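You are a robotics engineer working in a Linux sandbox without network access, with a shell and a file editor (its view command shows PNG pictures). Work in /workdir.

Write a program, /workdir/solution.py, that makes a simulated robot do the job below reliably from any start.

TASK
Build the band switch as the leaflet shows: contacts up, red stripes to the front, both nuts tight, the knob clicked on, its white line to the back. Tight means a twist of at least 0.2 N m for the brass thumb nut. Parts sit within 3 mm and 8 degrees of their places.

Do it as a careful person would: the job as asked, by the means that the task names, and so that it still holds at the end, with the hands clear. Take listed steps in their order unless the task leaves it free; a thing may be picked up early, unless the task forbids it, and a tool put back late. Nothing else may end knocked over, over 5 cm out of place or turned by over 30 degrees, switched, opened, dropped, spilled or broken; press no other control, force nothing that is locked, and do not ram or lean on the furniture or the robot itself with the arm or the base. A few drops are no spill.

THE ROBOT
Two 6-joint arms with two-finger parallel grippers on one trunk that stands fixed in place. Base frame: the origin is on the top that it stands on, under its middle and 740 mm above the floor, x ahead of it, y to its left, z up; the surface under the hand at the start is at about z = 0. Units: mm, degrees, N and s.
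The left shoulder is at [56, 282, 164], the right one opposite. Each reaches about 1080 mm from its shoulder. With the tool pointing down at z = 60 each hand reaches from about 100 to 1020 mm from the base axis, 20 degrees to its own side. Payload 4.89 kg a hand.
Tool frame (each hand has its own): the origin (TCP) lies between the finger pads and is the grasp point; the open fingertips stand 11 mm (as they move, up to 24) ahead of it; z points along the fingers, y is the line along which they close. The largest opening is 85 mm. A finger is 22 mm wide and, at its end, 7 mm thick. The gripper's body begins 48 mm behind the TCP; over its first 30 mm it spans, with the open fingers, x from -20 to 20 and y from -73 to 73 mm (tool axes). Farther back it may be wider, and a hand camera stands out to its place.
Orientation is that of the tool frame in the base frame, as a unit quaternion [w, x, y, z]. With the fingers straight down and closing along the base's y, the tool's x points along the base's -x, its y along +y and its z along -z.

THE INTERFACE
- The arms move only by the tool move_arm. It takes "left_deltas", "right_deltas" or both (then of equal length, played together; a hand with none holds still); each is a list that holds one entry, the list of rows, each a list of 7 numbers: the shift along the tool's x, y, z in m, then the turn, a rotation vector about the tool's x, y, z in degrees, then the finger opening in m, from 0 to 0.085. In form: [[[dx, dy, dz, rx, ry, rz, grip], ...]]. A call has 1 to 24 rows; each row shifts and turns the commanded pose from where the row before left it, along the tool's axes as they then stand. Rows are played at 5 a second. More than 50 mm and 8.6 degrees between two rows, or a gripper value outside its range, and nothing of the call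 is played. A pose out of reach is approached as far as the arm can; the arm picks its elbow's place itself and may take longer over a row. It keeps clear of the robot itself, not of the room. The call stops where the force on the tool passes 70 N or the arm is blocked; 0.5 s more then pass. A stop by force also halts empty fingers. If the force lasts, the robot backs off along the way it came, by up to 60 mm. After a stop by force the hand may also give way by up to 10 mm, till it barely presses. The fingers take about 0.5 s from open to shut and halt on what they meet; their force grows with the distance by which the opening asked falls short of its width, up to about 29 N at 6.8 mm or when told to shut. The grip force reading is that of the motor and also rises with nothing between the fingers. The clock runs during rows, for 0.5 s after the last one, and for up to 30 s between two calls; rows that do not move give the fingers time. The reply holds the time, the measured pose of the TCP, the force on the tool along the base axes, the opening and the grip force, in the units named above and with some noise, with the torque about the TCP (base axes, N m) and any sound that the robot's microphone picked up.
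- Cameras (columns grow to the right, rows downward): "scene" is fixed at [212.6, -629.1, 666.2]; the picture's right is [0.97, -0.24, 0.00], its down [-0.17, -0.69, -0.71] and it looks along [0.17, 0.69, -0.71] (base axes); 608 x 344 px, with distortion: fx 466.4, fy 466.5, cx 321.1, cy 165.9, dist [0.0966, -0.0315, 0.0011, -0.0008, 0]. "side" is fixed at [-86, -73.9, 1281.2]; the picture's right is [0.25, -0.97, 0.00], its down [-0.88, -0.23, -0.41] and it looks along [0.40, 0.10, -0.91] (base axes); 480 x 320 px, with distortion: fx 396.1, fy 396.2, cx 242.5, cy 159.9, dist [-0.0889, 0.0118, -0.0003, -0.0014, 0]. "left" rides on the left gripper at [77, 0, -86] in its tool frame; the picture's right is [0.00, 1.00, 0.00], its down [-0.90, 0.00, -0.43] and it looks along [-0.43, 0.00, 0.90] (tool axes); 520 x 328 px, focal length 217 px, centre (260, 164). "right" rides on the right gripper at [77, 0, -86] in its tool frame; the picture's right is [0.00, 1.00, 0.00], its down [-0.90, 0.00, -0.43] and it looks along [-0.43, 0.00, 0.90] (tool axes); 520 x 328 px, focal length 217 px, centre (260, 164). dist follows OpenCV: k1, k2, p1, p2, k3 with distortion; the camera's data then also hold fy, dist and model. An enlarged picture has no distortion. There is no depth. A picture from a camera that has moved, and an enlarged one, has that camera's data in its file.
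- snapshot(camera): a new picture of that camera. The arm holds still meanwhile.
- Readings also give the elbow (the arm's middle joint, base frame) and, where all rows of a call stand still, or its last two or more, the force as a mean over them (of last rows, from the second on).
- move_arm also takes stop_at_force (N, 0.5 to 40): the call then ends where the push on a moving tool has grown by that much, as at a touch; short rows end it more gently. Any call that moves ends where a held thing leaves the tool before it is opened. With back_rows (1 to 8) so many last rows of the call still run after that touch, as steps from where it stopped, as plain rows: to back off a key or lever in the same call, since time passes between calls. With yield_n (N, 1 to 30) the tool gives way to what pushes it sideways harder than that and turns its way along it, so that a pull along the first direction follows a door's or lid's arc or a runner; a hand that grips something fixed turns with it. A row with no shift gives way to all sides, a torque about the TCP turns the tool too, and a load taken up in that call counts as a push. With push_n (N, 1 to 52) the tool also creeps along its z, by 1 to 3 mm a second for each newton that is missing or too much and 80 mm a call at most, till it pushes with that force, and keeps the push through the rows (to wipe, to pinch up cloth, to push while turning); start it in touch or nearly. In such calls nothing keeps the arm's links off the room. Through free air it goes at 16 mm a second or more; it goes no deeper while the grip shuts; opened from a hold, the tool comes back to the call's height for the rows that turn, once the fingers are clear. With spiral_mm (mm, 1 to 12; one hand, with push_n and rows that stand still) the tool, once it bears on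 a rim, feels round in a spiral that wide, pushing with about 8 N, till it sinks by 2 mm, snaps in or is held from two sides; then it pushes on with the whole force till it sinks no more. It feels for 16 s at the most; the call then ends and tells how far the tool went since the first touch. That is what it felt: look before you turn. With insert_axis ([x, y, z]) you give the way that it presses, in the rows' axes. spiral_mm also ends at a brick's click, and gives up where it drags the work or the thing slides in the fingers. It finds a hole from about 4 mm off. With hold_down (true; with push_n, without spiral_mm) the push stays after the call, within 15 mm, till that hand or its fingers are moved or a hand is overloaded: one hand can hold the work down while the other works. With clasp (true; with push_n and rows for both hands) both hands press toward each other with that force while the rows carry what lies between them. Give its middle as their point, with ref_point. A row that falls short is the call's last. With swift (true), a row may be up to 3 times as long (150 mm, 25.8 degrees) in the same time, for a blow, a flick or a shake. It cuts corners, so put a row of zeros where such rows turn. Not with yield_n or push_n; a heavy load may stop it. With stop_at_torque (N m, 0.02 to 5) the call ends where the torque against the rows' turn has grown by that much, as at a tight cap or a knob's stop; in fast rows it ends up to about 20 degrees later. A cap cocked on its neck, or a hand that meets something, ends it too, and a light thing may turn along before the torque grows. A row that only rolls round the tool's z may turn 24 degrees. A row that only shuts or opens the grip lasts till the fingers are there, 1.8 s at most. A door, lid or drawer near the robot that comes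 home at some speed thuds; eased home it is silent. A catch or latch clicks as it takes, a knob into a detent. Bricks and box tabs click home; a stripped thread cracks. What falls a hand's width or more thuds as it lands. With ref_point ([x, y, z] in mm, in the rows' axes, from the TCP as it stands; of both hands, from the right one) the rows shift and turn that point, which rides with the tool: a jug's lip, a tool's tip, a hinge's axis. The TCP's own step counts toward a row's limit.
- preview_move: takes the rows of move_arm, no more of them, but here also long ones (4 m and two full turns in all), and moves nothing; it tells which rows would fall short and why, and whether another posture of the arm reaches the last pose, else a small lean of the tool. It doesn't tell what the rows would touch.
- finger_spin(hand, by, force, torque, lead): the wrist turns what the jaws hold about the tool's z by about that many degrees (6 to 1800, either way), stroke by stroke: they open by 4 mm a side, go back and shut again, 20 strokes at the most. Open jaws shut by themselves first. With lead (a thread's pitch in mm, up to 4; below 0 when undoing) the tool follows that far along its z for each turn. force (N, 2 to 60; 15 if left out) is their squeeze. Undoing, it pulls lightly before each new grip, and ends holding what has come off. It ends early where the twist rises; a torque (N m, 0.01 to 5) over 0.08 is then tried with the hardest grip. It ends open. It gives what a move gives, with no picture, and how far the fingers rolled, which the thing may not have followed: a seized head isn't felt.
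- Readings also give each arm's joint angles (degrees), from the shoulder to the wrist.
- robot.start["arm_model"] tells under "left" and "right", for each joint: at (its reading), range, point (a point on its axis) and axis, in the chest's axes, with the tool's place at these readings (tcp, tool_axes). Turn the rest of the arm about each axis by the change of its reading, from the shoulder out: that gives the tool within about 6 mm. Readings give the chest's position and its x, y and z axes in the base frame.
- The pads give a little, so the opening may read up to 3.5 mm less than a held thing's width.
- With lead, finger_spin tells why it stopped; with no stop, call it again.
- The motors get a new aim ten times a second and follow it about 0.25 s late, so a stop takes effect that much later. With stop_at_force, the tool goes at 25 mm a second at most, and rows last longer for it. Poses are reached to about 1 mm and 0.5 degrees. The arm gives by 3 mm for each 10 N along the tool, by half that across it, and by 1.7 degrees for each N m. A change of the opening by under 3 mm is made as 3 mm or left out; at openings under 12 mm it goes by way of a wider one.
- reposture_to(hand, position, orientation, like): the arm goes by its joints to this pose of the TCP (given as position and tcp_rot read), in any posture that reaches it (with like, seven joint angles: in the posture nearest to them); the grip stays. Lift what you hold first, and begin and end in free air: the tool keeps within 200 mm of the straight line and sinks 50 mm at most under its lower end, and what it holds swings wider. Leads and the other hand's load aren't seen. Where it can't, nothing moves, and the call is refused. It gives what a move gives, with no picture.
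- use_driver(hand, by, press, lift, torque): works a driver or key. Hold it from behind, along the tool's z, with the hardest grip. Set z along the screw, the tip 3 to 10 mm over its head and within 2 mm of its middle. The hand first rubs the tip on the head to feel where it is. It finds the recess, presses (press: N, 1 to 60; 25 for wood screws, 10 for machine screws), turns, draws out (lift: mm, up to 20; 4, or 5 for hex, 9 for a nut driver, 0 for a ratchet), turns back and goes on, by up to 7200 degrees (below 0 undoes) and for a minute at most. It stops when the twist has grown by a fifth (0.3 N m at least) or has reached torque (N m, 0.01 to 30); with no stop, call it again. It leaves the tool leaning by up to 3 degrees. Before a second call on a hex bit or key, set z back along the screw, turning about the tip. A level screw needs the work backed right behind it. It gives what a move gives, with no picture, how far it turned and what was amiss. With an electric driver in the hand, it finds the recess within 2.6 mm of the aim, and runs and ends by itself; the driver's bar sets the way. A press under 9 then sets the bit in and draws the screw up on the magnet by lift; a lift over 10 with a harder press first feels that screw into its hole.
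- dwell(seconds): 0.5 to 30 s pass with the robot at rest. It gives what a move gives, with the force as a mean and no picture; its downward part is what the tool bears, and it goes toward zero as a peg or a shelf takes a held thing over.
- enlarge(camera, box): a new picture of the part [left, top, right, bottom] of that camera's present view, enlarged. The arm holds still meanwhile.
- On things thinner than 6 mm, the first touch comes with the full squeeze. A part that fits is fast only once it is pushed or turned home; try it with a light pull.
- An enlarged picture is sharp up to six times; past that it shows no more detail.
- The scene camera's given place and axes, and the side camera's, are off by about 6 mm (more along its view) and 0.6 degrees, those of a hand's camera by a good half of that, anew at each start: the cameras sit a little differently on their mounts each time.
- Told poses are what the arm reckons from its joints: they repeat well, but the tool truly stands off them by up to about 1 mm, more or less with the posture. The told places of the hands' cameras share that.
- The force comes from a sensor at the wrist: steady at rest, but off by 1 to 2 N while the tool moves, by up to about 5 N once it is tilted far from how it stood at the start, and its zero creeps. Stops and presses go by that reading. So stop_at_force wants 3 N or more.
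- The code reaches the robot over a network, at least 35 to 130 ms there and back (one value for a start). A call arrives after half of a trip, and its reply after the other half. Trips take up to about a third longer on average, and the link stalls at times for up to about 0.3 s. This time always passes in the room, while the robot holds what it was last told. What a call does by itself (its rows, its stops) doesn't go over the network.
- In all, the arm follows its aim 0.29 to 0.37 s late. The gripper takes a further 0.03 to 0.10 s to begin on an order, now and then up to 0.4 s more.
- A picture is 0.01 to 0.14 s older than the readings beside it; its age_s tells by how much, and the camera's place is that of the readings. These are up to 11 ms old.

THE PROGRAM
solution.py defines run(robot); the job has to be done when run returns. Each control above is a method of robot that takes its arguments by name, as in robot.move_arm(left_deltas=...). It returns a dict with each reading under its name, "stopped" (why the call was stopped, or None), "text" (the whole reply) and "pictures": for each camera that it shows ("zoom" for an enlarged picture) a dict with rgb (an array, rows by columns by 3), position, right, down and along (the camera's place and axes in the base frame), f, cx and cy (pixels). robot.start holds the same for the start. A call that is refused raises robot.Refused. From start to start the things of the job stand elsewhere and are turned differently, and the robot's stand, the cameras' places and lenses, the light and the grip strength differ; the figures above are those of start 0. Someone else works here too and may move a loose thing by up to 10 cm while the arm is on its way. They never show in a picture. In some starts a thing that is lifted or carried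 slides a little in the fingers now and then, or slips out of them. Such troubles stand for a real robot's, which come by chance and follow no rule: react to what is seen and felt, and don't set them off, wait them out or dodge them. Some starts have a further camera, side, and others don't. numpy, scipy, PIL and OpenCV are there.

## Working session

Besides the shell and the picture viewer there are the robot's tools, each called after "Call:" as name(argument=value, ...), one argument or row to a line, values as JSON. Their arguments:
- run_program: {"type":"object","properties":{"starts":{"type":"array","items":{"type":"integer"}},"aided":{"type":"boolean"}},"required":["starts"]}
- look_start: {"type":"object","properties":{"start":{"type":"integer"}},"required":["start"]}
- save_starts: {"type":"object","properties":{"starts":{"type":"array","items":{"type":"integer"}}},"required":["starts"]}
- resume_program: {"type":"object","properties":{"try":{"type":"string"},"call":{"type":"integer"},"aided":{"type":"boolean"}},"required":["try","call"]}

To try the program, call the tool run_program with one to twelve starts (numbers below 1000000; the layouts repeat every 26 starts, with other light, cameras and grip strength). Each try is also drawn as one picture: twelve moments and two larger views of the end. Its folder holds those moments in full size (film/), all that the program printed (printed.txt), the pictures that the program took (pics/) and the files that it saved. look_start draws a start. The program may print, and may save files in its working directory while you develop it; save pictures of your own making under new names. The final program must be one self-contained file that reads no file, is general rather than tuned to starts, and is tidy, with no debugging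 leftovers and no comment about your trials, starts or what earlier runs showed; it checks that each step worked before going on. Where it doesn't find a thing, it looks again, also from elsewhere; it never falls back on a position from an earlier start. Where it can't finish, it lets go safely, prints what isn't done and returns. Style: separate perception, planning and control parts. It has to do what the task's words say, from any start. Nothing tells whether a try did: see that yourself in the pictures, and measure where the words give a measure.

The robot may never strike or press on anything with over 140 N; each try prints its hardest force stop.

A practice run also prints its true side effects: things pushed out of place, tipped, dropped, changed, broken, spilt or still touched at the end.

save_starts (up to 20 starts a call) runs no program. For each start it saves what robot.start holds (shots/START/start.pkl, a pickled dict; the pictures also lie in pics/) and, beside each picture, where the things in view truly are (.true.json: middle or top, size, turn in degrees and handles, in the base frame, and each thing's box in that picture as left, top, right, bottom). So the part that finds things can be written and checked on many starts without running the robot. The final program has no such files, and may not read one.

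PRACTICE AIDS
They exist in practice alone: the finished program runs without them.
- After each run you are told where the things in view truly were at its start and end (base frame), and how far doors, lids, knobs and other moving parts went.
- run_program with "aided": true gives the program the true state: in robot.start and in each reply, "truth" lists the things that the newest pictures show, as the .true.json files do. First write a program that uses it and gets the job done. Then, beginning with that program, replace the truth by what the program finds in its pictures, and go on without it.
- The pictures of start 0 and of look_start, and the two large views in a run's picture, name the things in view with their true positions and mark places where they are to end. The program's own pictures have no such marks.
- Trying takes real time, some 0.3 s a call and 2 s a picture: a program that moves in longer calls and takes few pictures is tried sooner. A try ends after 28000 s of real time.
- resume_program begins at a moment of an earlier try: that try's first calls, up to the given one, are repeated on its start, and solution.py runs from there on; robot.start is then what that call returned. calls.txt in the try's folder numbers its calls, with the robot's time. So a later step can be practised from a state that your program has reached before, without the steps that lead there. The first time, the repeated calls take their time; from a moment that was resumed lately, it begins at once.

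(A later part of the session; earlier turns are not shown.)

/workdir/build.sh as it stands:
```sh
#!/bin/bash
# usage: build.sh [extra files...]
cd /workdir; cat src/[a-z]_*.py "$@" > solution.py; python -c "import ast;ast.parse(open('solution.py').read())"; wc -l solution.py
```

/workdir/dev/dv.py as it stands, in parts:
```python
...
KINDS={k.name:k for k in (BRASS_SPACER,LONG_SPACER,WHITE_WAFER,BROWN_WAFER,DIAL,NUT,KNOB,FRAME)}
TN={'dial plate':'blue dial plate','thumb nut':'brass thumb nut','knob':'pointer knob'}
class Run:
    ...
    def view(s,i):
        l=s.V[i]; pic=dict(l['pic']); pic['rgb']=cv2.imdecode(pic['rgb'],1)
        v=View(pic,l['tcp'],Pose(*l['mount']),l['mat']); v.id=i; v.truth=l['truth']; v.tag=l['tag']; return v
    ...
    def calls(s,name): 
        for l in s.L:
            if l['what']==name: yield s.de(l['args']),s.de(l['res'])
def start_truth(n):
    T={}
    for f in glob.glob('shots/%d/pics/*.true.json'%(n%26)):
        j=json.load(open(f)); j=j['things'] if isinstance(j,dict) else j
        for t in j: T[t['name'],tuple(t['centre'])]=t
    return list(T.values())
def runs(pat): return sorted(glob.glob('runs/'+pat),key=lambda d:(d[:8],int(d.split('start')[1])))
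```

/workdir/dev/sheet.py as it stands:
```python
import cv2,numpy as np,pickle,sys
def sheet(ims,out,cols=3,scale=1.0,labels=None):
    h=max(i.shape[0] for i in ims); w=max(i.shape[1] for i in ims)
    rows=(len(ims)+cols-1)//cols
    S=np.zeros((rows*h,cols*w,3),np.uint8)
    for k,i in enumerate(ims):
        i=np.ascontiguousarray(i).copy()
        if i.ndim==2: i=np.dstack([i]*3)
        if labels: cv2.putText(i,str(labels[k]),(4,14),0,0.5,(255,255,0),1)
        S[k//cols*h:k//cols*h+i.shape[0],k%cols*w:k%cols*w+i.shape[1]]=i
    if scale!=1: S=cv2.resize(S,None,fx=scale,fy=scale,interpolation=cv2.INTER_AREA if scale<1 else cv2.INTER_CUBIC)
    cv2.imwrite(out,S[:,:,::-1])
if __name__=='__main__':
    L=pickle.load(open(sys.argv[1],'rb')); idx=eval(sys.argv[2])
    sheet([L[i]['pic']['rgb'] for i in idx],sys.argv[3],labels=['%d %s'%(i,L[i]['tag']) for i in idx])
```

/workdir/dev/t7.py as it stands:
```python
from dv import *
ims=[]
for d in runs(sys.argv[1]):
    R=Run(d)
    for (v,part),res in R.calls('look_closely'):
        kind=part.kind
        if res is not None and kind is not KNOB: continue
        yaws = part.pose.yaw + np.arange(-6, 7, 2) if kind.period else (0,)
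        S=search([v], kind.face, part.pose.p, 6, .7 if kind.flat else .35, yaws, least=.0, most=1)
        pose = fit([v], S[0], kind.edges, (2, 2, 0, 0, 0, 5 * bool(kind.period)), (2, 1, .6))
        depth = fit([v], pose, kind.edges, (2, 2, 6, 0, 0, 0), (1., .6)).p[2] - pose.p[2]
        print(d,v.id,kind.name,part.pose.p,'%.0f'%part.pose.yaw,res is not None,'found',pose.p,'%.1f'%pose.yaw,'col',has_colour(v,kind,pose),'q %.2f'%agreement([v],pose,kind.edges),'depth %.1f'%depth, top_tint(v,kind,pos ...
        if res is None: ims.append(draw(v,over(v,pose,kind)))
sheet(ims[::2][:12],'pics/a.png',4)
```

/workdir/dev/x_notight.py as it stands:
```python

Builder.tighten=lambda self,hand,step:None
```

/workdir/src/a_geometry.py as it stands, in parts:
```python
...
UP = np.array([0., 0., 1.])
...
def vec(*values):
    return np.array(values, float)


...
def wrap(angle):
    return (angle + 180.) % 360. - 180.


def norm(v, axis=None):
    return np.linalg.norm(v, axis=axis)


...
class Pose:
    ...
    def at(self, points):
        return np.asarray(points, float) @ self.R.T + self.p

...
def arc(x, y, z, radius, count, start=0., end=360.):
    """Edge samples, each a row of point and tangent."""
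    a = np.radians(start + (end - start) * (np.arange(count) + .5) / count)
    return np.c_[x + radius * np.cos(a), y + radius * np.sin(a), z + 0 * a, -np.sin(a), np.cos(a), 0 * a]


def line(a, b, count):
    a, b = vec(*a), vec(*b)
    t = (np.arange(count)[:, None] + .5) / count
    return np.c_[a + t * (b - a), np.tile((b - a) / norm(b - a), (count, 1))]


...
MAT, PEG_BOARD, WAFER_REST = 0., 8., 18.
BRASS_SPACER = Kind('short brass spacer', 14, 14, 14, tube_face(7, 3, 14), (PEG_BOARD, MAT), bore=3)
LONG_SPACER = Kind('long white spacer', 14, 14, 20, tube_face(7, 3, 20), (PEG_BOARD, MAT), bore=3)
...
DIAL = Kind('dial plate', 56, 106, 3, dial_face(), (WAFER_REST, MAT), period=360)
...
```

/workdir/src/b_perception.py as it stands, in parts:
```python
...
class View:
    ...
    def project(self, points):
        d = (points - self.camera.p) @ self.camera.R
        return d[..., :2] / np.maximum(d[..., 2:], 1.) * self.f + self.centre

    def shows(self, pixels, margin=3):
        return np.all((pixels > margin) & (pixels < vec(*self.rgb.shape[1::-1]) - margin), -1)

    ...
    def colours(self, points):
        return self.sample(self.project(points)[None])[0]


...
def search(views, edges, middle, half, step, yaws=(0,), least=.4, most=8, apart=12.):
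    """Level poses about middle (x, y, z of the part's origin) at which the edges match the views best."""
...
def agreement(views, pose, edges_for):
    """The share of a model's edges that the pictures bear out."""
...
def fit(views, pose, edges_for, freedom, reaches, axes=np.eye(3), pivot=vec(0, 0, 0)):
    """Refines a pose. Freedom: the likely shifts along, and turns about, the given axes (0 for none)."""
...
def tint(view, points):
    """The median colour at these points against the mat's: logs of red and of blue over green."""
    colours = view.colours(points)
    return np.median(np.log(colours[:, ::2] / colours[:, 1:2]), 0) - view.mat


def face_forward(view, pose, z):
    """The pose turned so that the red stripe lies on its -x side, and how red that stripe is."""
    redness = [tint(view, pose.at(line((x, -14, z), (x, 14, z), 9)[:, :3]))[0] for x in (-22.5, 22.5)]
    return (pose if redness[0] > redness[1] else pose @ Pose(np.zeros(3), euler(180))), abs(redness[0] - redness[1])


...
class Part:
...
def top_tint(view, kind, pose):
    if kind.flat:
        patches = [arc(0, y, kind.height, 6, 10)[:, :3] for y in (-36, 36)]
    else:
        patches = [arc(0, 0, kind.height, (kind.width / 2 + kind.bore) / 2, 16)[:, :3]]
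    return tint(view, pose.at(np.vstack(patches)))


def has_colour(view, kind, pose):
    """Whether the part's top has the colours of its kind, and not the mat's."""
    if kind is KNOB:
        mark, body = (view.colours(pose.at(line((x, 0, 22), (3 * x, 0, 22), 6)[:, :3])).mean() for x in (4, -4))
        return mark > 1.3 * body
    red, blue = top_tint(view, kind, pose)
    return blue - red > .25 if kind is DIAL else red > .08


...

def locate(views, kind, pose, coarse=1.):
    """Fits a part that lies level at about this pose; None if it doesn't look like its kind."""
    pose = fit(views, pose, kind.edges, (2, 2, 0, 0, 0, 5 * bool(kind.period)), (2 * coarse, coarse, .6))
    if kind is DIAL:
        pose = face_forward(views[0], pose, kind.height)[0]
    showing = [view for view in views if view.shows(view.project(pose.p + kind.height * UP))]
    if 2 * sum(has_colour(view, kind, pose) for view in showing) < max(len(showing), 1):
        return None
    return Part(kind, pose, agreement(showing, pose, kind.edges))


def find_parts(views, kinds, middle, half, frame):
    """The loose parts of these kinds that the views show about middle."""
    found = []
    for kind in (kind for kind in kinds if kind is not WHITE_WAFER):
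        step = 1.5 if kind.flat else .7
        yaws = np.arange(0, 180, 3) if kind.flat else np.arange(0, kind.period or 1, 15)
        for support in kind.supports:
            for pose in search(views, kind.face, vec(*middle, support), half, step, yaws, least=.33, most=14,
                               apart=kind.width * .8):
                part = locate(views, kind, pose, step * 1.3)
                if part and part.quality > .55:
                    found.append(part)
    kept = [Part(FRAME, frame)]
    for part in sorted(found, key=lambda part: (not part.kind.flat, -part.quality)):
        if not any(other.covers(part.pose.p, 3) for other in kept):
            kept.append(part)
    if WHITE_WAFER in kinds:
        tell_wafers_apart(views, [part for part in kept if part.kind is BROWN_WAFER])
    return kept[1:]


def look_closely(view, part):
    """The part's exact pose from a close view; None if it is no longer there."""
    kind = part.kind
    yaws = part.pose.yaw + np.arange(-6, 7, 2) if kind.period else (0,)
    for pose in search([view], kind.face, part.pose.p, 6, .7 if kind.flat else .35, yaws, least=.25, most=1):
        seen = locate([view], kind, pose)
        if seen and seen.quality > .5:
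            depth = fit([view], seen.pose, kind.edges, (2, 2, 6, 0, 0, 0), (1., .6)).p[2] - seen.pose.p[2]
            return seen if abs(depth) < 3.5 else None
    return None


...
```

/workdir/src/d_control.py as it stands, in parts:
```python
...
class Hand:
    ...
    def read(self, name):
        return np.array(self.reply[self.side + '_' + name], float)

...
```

View /workdir/pics/a.png

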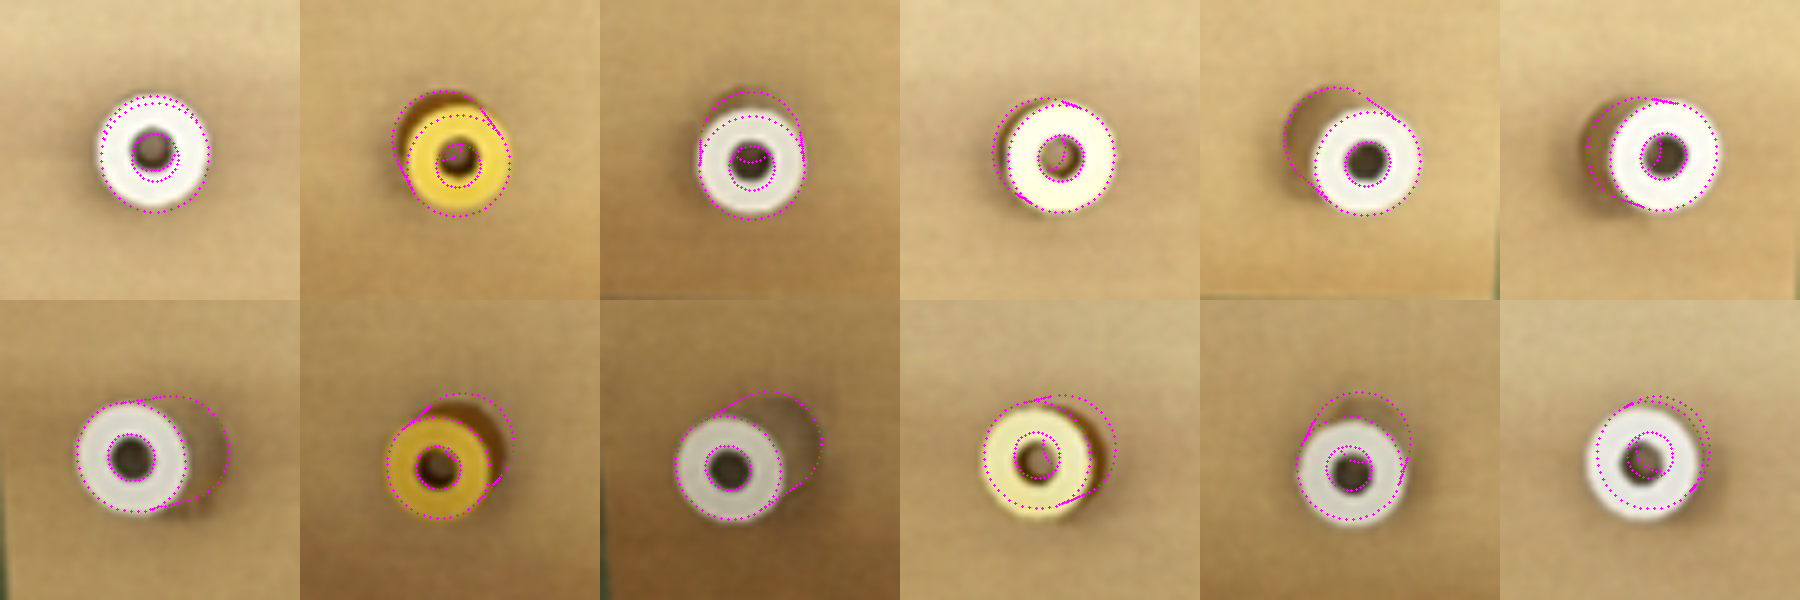

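```bash
cd /workdir && cat dev/t6.py; grep -h "held" runs/018*/trace.txt | awk '{print}' | python -c "
import sys,re,numpy as np
for l in sys.stdin:
    m=re.search(r'shift \[(.*?)\] turn \[(.*?)\] q (.*)',l); s=np.array(m[1].split(),float); t=np.array(m[2].split(),float)
    if np.linalg.norm(s)>1.0 or np.abs(t).max()>1.5 or float(m[3])<.6: print(l.strip())
"; for d in runs/018*; do echo $d $(grep -c "stop_at_force': 6}.*STOP" $d/trace.txt) $(grep -c "lower False" $d/trace.txt); done; grep -h "track" runs/018*/trace.txt | python -c "
import sys,re,numpy as np
A=np.array([[float(x) for x in re.search(r'\[([^\[]*)\] (\S+)$',l.strip()).expand(r'\1 \2').split()] for l in sys.stdin]); print(A.std(0),abs(A).max(0))"
```

```text
from dv import *
for d in runs(sys.argv[1]):
    R=Run(d); out=[]; lastk=None;n=0
    for l in R.L:
        if l['what']=='look_closely': first=True
        if l['what']=='held_pose' and first:
            first=False; a=R.de(l['args']); v,k,g=a; e=v.tool@g; mid=e.at(k.height/2*UP)
            c=[t for t in v.truth if t['name']==TN.get(k.name,k.name)]
            if not c: out.append('%s ?'%k.name[:5]); continue
            t=min(c,key=lambda t:norm(vec(*t['centre'])-mid)); dd=vec(*t['centre'])-mid
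            if norm(dd)>1.7 or t['tilt']>1: out.append('v%d %s %s tilt %s'%(v.id,k.name[:5],dd.round(1),t['tilt']))
            n+=1
    print(d,n,out)
[183 289]   held v30 brown wafer shift [ 0.57 -5.58  4.  ] turn [-0.58  0.63 -2.25] q 0.87
[260 408]   held v40 dial plate shift [ 0.55 -1.53 -6.27] turn [-2.95 -0.18  0.31] q 0.91
[326 496]   held v50 knob shift [ 0.6  -0.31 -0.  ] turn [ 0.01 -0.01  2.02] q 0.57
[181 284]   held v30 brown wafer shift [ 0.19  0.72 -1.11] turn [-0.35 -0.28 -0.12] q 0.88
[158 240]   held v27 long white spacer shift [ 0.01  1.87 -0.  ] turn [-0.  0.  0.] q 0.93
[307 470]   held v48 knob shift [ 0.2   1.49 -0.  ] turn [-0.01 -0.   -2.95] q 0.69
[281 445]   held v45 thumb nut shift [ 0.01 -1.13 -0.  ] turn [ 0.  0. -0.] q 0.80
[99 136]   held v18 short brass spacer shift [-0.61 -0.9  -0.  ] turn [ 0. -0.  0.] q 0.89
[132 184]   held v23 white wafer shift [ 0.95  0.39 -0.49] turn [-0.37 -0.34 -0.3 ] q 0.83
[270 362]   held v44 brown wafer shift [ 0.89  0.91 -0.67] turn [-0.61  1.47  0.02] q 0.79
[330 464]   held v53 dial plate shift [ 0.99  0.13 -0.83] turn [ 0.15  1.63 -0.02] q 0.77
[102 145]   held v18 short brass spacer shift [-0.3  -1.31 -0.  ] turn [-0. -0. -0.] q 0.82
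[290 475]   held v45 thumb nut shift [-0.28 -1.16 -0.  ] turn [ 0. -0. -0.] q 0.95
[78 95]   held v15 short brass spacer shift [-0.41 -1.2  -0.  ] turn [-0. -0. -0.] q 0.79
[122 172]   held v21 white wafer shift [ 0.07 -0.36  1.26] turn [ 0.29 -0.56 -0.22] q 0.93
[293 449]   held v45 thumb nut shift [ 0.46 -1.34 -0.  ] turn [ 0.  0. -0.] q 0.86
[138 202]   held v25 white wafer shift [-0.23  0.94  0.36] turn [-0.24 -0.15  0.12] q 0.92
[221 341]   held v38 brown wafer shift [-0.21  1.31 -0.59] turn [-0.03  0.36  0.07] q 0.89
[120 177]   held v21 white wafer shift [ 1.02  0.24 -0.33] turn [0.52 0.   0.03] q 0.92
[196 301]   held v32 brown wafer shift [ 1.02  0.72 -0.58] turn [ 0.02 -0.08 -0.23] q 0.87
[265 415]   held v41 dial plate shift [ 0.98  0.41 -0.48] turn [ 0.38 -0.26  0.41] q 0.91
[479 682]   held v83 thumb nut shift [-0.54 -1.41 -0.  ] turn [ 0.  0. -0.] q 0.89
runs/018_start100 10 0
runs/018_start101 6 0
runs/018_start102 9 0
runs/018_start103 5 0
runs/018_start104 3 0
runs/018_start105 1 0
runs/018_start106 7 0
runs/018_start107 7 0
runs/018_start108 2 0
runs/018_start109 6 0
runs/018_start110 2 0
runs/018_start111 9 0
[0.39437838 0.37362857 0.         0.12708398] [1.1  1.31 0.   0.46]
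```

```bash
cd /workdir && PYTHONPATH=$PYTHONPATH:dev python dev/t6.py '018*'; grep -h "stop_at_force': [23]5" runs/018*/trace.txt | sed 's/stopped in row.*asked;//' | cut -c1-300; grep -c "" runs/018_start100/calls.txt; cat runs/018_start100/printed.txt | tail -5
```

```text
runs/018_start100 12 ['v30 brown [ 0.4 -5.9  3.9] tilt 0', 'v40 dial  [ 0.  -1.7 -6.6] tilt 3']
runs/018_start101 12 []
runs/018_start102 12 ['v42 thumb [ 0.4 -0.2 -0.8] tilt 2']
runs/018_start103 12 ['v27 long  [0.3 1.4 0.5] tilt 2', 'v45 thumb [-0.1  0.3  0.8] tilt 2', 'v48 knob [0.2 0.5 0.1] tilt 2']
runs/018_start104 12 ['v45 thumb [ 0.4 -1.4  0.2] tilt 2']
runs/018_start105 11 ['v47 long  [ 0.3 -1.2  1.2] tilt 0', 'v56 thumb [-0.2 -0.9 -1.4] tilt 1']
runs/018_start106 12 []
runs/018_start107 11 ['v15 short [-0.1 -1.7  0.3] tilt 0', 'v42 thumb [-0.8 -0.7 -0.4] tilt 3']
runs/018_start108 12 ['v25 white [ 0.2  1.8 -0.3] tilt 1', 'v38 brown [ 0.6  1.8 -0.7] tilt 0']
runs/018_start109 12 ['v35 long  [1.3 0.  1.3] tilt 0']
runs/018_start110 12 []
runs/018_start111 11 ['v83 thumb [ 0.3 -1.5  1. ] tilt 1']
[335 512]     move_arm right {'stop_at_force': 25} p [300.6, 50.7, 132.7] F [-0.2, -1.5, 1.7] T [0.28, -0.05, 0.01] gap 0.0 28.0 STOP  the commanded pose now lies on the row's line, as far along as the tool got snap 
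[320 505]     move_arm right {'stop_at_force': 25} p [300.9, 50.0, 133.0] F [-0.8, 0.2, 1.8] T [-0.09, -0.05, 0.02] gap 0.0 33.7 STOP  the commanded pose now lies on the row's line, as far along as the tool got snap 
[338 509]     move_arm right {'stop_at_force': 25} p [300.2, 50.0, 133.4] F [-1.6, 0.4, 1.8] T [-0.12, -0.15, 0.01] gap 0.0 31.0 STOP  the commanded pose now lies on the row's line, as far along as the tool got snap 
[319 489]     move_arm right {'stop_at_force': 25} p [300.2, 50.3, 133.6] F [-0.3, -0.9, 0.9] T [0.1, 0.02, 0.03] gap 0.0 24.9 STOP  the commanded pose now lies on the row's line, as far along as the tool got snap 
[310 486]     move_arm right {'stop_at_force': 25} p [300.5, 50.5, 133.2] F [-0.1, 0.4, 2.0] T [-0.11, 0.01, 0.02] gap 0.0 24.9 STOP  the commanded pose now lies on the row's line, as far along as the tool got snap 
[316 515]     move_arm right {'stop_at_force': 25} p [299.6, 50.3, 132.8] F [-0.7, 0.3, 1.7] T [-0.1, -0.03, 0.01] gap 0.0 24.2 STOP  the commanded pose now lies on the row's line, as far along as the tool got snap 
[394 591]     move_arm right {'stop_at_force': 25} p [301.0, 50.5, 133.1] F [-0.5, -0.3, 1.5] T [-0.02, -0.01, 0.01] gap 0.0 32.1 STOP  the commanded pose now lies on the row's line, as far along as the tool got snap 
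[335 518]     move_arm right {'stop_at_force': 25} p [299.9, 49.4, 132.5] F [0.2, 0.6, 1.1] T [-0.04, -0.01, 0.0] gap 0.0 15.0 STOP  the commanded pose now lies on the row's line, as far along as the tool got snap 
[328 485]     move_arm right {'stop_at_force': 25} p [299.8, 50.4, 133.1] F [-0.9, 0.7, 1.8] T [-0.16, -0.06, 0.01] gap 0.0 31.3 STOP  the commanded pose now lies on the row's line, as far along as the tool got snap 
339
The band switch is built.
```

```bash
cd /workdir && cat > dev/t9.py <<'E'
from dv import *
for d in runs(sys.argv[1]):
    R=Run(d); n=int(d.split('start')[1])
    (views,kinds,middle,half,frame),res=list(R.calls('find_parts'))[1]
    out={}
    for t in start_truth(n):
        k={'long white spacer':LONG_SPACER,'short brass spacer':BRASS_SPACER}.get(t['name'])
        if not k: continue
        p0=Pose(vec(*t['centre'][:2],8)); row=[]
        for v in views:
            s=search([v],k.face,p0.p,4,.5,least=0,most=1)[0]; p=fit([v],s,lambda e:k.face,(2,2,0,0,0,0),(1,.6))
            side=tint(v,p.at(arc(0,0,0,13,24)[:,:3]))
            row+=[*(p.p-p0.p)[:2],*top_tint(v,k,p),*side,agreement([v],p,lambda e:k.face)]
        out.setdefault(k.name[:5],[]).append(row)
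    for k,r in out.items():
        r=np.array(r); print(n,k,'off',r[:,0:2].mean(0),r[:,7:9].mean(0),'red',np.sort((r[:,2]+r[:,9])/2)[[0,-1]],'blue',np.sort((r[:,3]+r[:,10])/2)[[0,-1]],'around',r[:,[4,11]].min().round(2),'q',r[:,[6,13]].min().round(2))
E
PYTHONPATH=$PYTHONPATH:dev python dev/t9.py '018*'
```

```text
100 long  off [-0.56  0.28] [-1.44  0.3 ] red [0.26 0.29] blue [0.2  0.28] around 0.42 q 1.0
100 short off [-0.07  0.27] [-0.95  0.32] red [0.32 0.52] blue [-0.89 -0.27] around 0.44 q 1.0
101 long  off [-0.16 -0.43] [-0.3  -0.73] red [0.23 0.3 ] blue [0.16 0.29] around 0.4 q 0.9
101 short off [-0.08 -0.65] [-0.37 -0.98] red [0.35 0.53] blue [-0.9  -0.49] around 0.44 q 1.0
102 long  off [-0.1   0.07] [0.   0.53] red [0.23 0.25] blue [0.28 0.34] around 0.34 q 0.99
102 short off [-0.09  0.09] [-0.04  0.49] red [0.24 0.37] blue [-0.56  0.08] around 0.37 q 1.0
103 long  off [ 0.45 -0.04] [-0.09  0.09] red [0.29 0.31] blue [0.22 0.28] around 0.43 q 1.0
103 short off [ 0.49 -0.23] [-0.1 -0.1] red [0.4  0.56] blue [-0.87 -0.46] around 0.45 q 1.0
104 long  off [0.54 0.23] [ 1.19 -0.28] red [0.25 0.3 ] blue [0.19 0.31] around 0.38 q 1.0
104 short off [0.54 0.23] [ 1.17 -0.26] red [0.33 0.48] blue [-0.84 -0.27] around 0.42 q 1.0
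105 long  off [-0.74  0.82] [0.33 1.21] red [0.25 0.28] blue [0.19 0.23] around 0.4 q 1.0
105 short off [-0.51  0.32] [0.58 0.76] red [0.31 0.53] blue [-0.89 -0.37] around 0.42 q 1.0
106 long  off [-0.49  0.67] [-0.15  0.43] red [0.24 0.32] blue [0.15 0.27] around 0.42 q 1.0
106 short off [-0.54  0.36] [-0.17  0.17] red [0.4  0.57] blue [-0.98 -0.73] around 0.45 q 1.0
107 long  off [ 1.   -0.66] [-0.05 -0.42] red [0.25 0.28] blue [0.19 0.26] around 0.4 q 1.0
107 short off [ 1.5  -0.68] [ 0.43 -0.43] red [0.29 0.46] blue [-0.82 -0.08] around 0.42 q 1.0
108 long  off [ 0.65 -0.01] [-1.  -0.1] red [0.26 0.29] blue [0.18 0.25] around 0.42 q 1.0
108 short off [ 0.43 -0.5 ] [-1.26 -0.46] red [0.35 0.52] blue [-0.87 -0.4 ] around 0.43 q 1.0
109 long  off [-1.51  0.78] [-1.    0.79] red [0.29 0.33] blue [0.17 0.26] around 0.44 q 1.0
109 short off [-1.53  1.01] [-1.11  1.01] red [0.4  0.58] blue [-0.93 -0.53] around 0.45 q 0.99
110 long  off [0.03 0.48] [-0.3   0.43] red [0.27 0.31] blue [0.19 0.26] around 0.41 q 0.81
110 short off [0.28 0.53] [-0.23  0.45] red [0.34 0.58] blue [-0.92 -0.37] around 0.43 q 0.9
111 long  off [-0.31  0.22] [0.9 0.8] red [0.25 0.28] blue [0.24 0.31] around 0.4 q 1.0
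111 short off [-0.09  0.22] [1.14 0.82] red [0.26 0.42] blue [-0.68  0.15] around 0.41 q 1.0
```

```bash
cd /workdir && cat dev/t4.py && python - <<'E'
s=open('src/b_perception.py').read()
s=s.replace('''        mark, body = (view.colours(pose.at(line((x, 0, 22), (3 * x, 0, 22), 6)[:, :3])).mean() for x in (4, -4))
        return mark > 1.3 * body
''','''        left, mark, right = (view.colours(pose.at(line((2, y, 22), (12, y, 22), 8)[:, :3])).mean(1) for y in (-3, 0, 3))
        return np.median(mark / np.maximum(left, right)) > 1.15
''')
a=s.index('def locate('); b=s.index('def find_parts(')
s=s[:a]+'''def locate(views, kind, pose, coarse=1.):
    """Fits a part that lies level at about this pose; None if it doesn't look like its kind.

    Each view is fitted alone; a wrong height shows as a parallax between them and lowers the quality.
    """
    views = [view for view in views if view.shows(view.project(pose.p + kind.height * UP))]
    freedom = (2, 2, 0, 0, 0, 5 * bool(kind.period))
    fits = [(view, fit([view], pose, kind.edges, freedom, (2 * coarse, coarse, .6))) for view in views]
    if 2 * sum(has_colour(view, kind, seen) for view, seen in fits) < max(len(fits), 1):
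        return None
    baseline = views[0].camera.p - views[-1].camera.p
    parallax = abs((fits[0][1].p - fits[-1][1].p) @ baseline) / (norm(baseline) + 1)
    quality = np.mean([agreement([view], seen, kind.edges) for view, seen in fits]) - parallax / 8
    pose = Pose(np.mean([seen.p for _, seen in fits], 0), fits[0][1].R)
    if kind is DIAL:
        pose = max((face_forward(view, pose, kind.height) for view in views), key=lambda turned: turned[1])[0]
    return Part(kind, pose, quality)


'''+s[b:]
open('src/b_perception.py','w').write(s)
E
cat > dev/t4.py <<'E'
from dv import *
from multiprocessing import Pool
def one(d):
    R=Run(d); n=int(d.split('start')[1]); T=start_truth(n); res=[]; out=[]; t0=time.time()
    for (views,kinds,middle,half,frame),_ in list(R.calls('find_parts'))[:2]: res+=find_parts(views,set(kinds),middle,half,frame)
    seen=set(); qs={}
    for p in res:
        c=[t for t in T if t['name']==TN.get(p.kind.name,p.kind.name) and norm(vec(*t['centre'])-p.pose.at(p.kind.height/2*UP))<4.5]
        if not c: out.append('FALSE %s %s %.2f'%(p.kind.name,p.pose.p,p.quality)); continue
        seen.add(id(c[0])); qs[p.kind.name[:4]]=min(qs.get(p.kind.name[:4],1),round(p.quality,2))
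        if p.kind.period and abs(wrap((p.pose.yaw-c[0]['yaw']-90)*360/p.kind.period))>10: out.append('YAW %s'%p.kind.name)
    out+=['MISS '+t['name'] for t in T if id(t) not in seen and t['name'] in [TN.get(k,k) for k in KINDS][:-1]]
    return '%s %.0fs %s %s'%(d,time.time()-t0,' '.join('%s %.2f'%q for q in sorted(qs.items())),out)
for r in Pool(2).imap(one,[d for a in sys.argv[1:] for d in runs(a)]): print(r)
E
python -c "
import json,glob; print(json.load(open(glob.glob('shots/1/pics/*scene*.true.json')[0])))" | cut -c1-600
```

```text
from dv import *
for d in runs(sys.argv[1]):
    R=Run(d); n=int(d.split('start')[1]); T=start_truth(n); out=[];cnt=0
    for k,(a,res) in enumerate(R.calls('find_parts')):
        if k>1: break
        t0=time.time(); res=find_parts(*a); t0=time.time()-t0
        for p in res:
            c=[t for t in T if t['name']==TN.get(p.kind.name,p.kind.name)]
            t=min(c,key=lambda t:norm(vec(*t['centre'][:2])-p.pose.p[:2])); e=norm(vec(*t['centre'][:2],t['foot_top_z'][0])-p.pose.p)
            ey=wrap((p.pose.yaw-t['yaw']-90)*360/p.kind.period)*p.kind.period/360 if p.kind.period else 0
            cnt+=1; out.append('%s %.2f%s'%(p.kind.name[:5],p.quality,' BAD(%.0f,%.0f)%s'%(e,ey,p.pose.p) if e>2.5 or abs(ey)>6 else ''))
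    print(n,cnt,'%.1fs'%t0,' '.join(out))
{'time_s': 0.0, 'things': [{'name': 'white wafer', 'centre': [255.0, 213.0, 21.0], 'size': [100.0, 56.0, 5.0], 'yaw': -70.0, 'tilt': 0, 'foot_top_z': [18.0, 23.0], 'box': [256, 153, 283, 175]}, {'name': 'brown wafer', 'centre': [172.0, 183.0, 21.0], 'size': [100.0, 56.0, 5.0], 'yaw': -70.0, 'tilt': 0, 'foot_top_z': [18.0, 23.0], 'box': [223, 164, 248, 188]}, {'name': 'blue dial plate', 'centre': [338.0, 244.0, 20.0], 'size': [106.0, 56.0, 3.0], 'yaw': -70.0, 'tilt': 0, 'foot_top_z': [18.0, 21.0], 'box': [280, 141, 321, 166]}, {'name': 'long white spacer', 'centre': [460.0, -125.0, 18.0], 'size
```

```bash
cd /workdir && export OMP_NUM_THREADS=1 OPENBLAS_NUM_THREADS=1; PYTHONPATH=$PYTHONPATH:dev python dev/t4.py '013*' '014*' '018*'; PYTHONPATH=$PYTHONPATH:dev python dev/t7.py '018*' | grep knob | cut -c1-140 | grep -c "col True"
```

```text
runs/013_start6 13s brow 0.90 dial 0.99 knob 0.70 long 0.79 shor 0.89 thum 0.78 whit 0.98 []
runs/013_start13 13s brow 0.88 dial 0.84 knob 0.71 long 0.84 shor 0.91 thum 0.74 whit 0.95 []
runs/013_start22 13s brow 0.96 dial 0.95 knob 0.72 long 0.86 shor 0.91 thum 0.80 whit 0.99 []
runs/014_start1 12s brow 0.94 dial 0.98 knob 0.84 long 0.82 shor 0.89 thum 0.82 whit 0.99 []
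runs/014_start5 12s brow 0.92 dial 0.91 knob 0.77 long 0.83 shor 0.91 thum 0.82 whit 0.91 []
runs/014_start6 12s brow 0.92 dial 0.96 knob 0.66 long 0.85 shor 0.91 thum 0.84 whit 0.99 []
runs/014_start8 11s brow 0.94 dial 0.90 knob 0.65 long 0.84 shor 0.85 thum 0.82 whit 0.99 []
runs/014_start13 12s brow 0.90 dial 0.81 knob 0.76 long 0.81 shor 0.90 thum 0.77 whit 0.92 []
runs/014_start22 11s brow 0.94 dial 0.92 knob 0.78 long 0.84 shor 0.92 thum 0.79 whit 0.99 []
runs/018_start100 11s brow 0.94 dial 0.91 knob 0.76 long 0.84 shor 0.91 thum 0.83 whit 0.98 []
runs/018_start101 10s brow 0.93 dial 0.94 knob 0.79 long 0.78 shor 0.80 thum 0.75 whit 0.87 []
runs/018_start102 11s brow 0.91 dial 0.99 knob 0.65 long 0.79 shor 0.88 thum 0.74 whit 0.98 []
runs/018_start103 10s brow 0.91 dial 0.96 knob 0.78 long 0.83 shor 0.89 thum 0.73 whit 0.98 []
runs/018_start104 10s brow 0.93 dial 0.90 knob 0.72 long 0.80 shor 0.82 thum 0.83 whit 0.97 []
runs/018_start105 10s brow 0.90 dial 0.92 knob 0.74 long 0.81 shor 0.88 thum 0.83 whit 0.90 []
runs/018_start106 10s brow 0.94 dial 0.92 knob 0.74 long 0.81 shor 0.87 thum 0.86 whit 0.99 []
runs/018_start107 10s brow 0.88 dial 0.97 knob 0.72 long 0.83 shor 0.89 thum 0.76 whit 0.94 []
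runs/018_start108 10s brow 0.95 dial 0.97 knob 0.80 long 0.88 shor 0.86 thum 0.82 whit 0.99 []
runs/018_start109 9s brow 0.91 dial 0.98 knob 0.78 long 0.86 shor 0.92 thum 0.82 whit 0.95 []
runs/018_start110 10s brow 0.90 dial 0.94 knob 0.68 long 0.78 shor 0.89 thum 0.73 whit 0.97 []
runs/018_start111 10s brow 0.93 dial 0.98 knob 0.83 long 0.80 shor 0.86 thum 0.74 whit 0.99 ['FALSE long white spacer [ 367.72 -162.88    0.  ] 0.85', 'MISS short brass spacer']
24
```

```bash
cd /workdir && python - <<'E'
s=open('src/b_perception.py').read()
s=s.replace('''        pose = max((face_forward(view, pose, kind.height) for view in views), key=lambda turned: turned[1])[0]
''','''        pose = max((face_forward(view, pose, kind.height) for view in views), key=lambda turned: turned[1])[0]
    if not kind.flat and on_mat(views[0], pose.at(arc(0, 0, 0, kind.width, 24)[:, :3])) != (pose.p[2] < PEG_BOARD / 2):
        quality -= .15
''')
s=s.replace('''def face_forward(''','''def on_mat(view, points):
    return tint(view, points)[0] < .22


def face_forward(''')
s=s.replace("if part and part.quality > .55:","if part and part.quality > .5:").replace("if seen and seen.quality > .5:","if seen and seen.quality > .45:")
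open('src/b_perception.py','w').write(s)
E
export OMP_NUM_THREADS=1 OPENBLAS_NUM_THREADS=1; PYTHONPATH=$PYTHONPATH:dev python dev/t4.py '013*' '014*' '018*' | grep -v '\[\]$'; ./build.sh dev/dbg.py dev/x_notight.py
```

```text
runs/018_start102 11s brow 0.91 dial 0.99 knob 0.65 long 0.79 shor 0.88 thum 0.74 whit 0.98 ['FALSE thumb nut [299.39 132.96   0.  ] 0.51']
1131 solution.py
```

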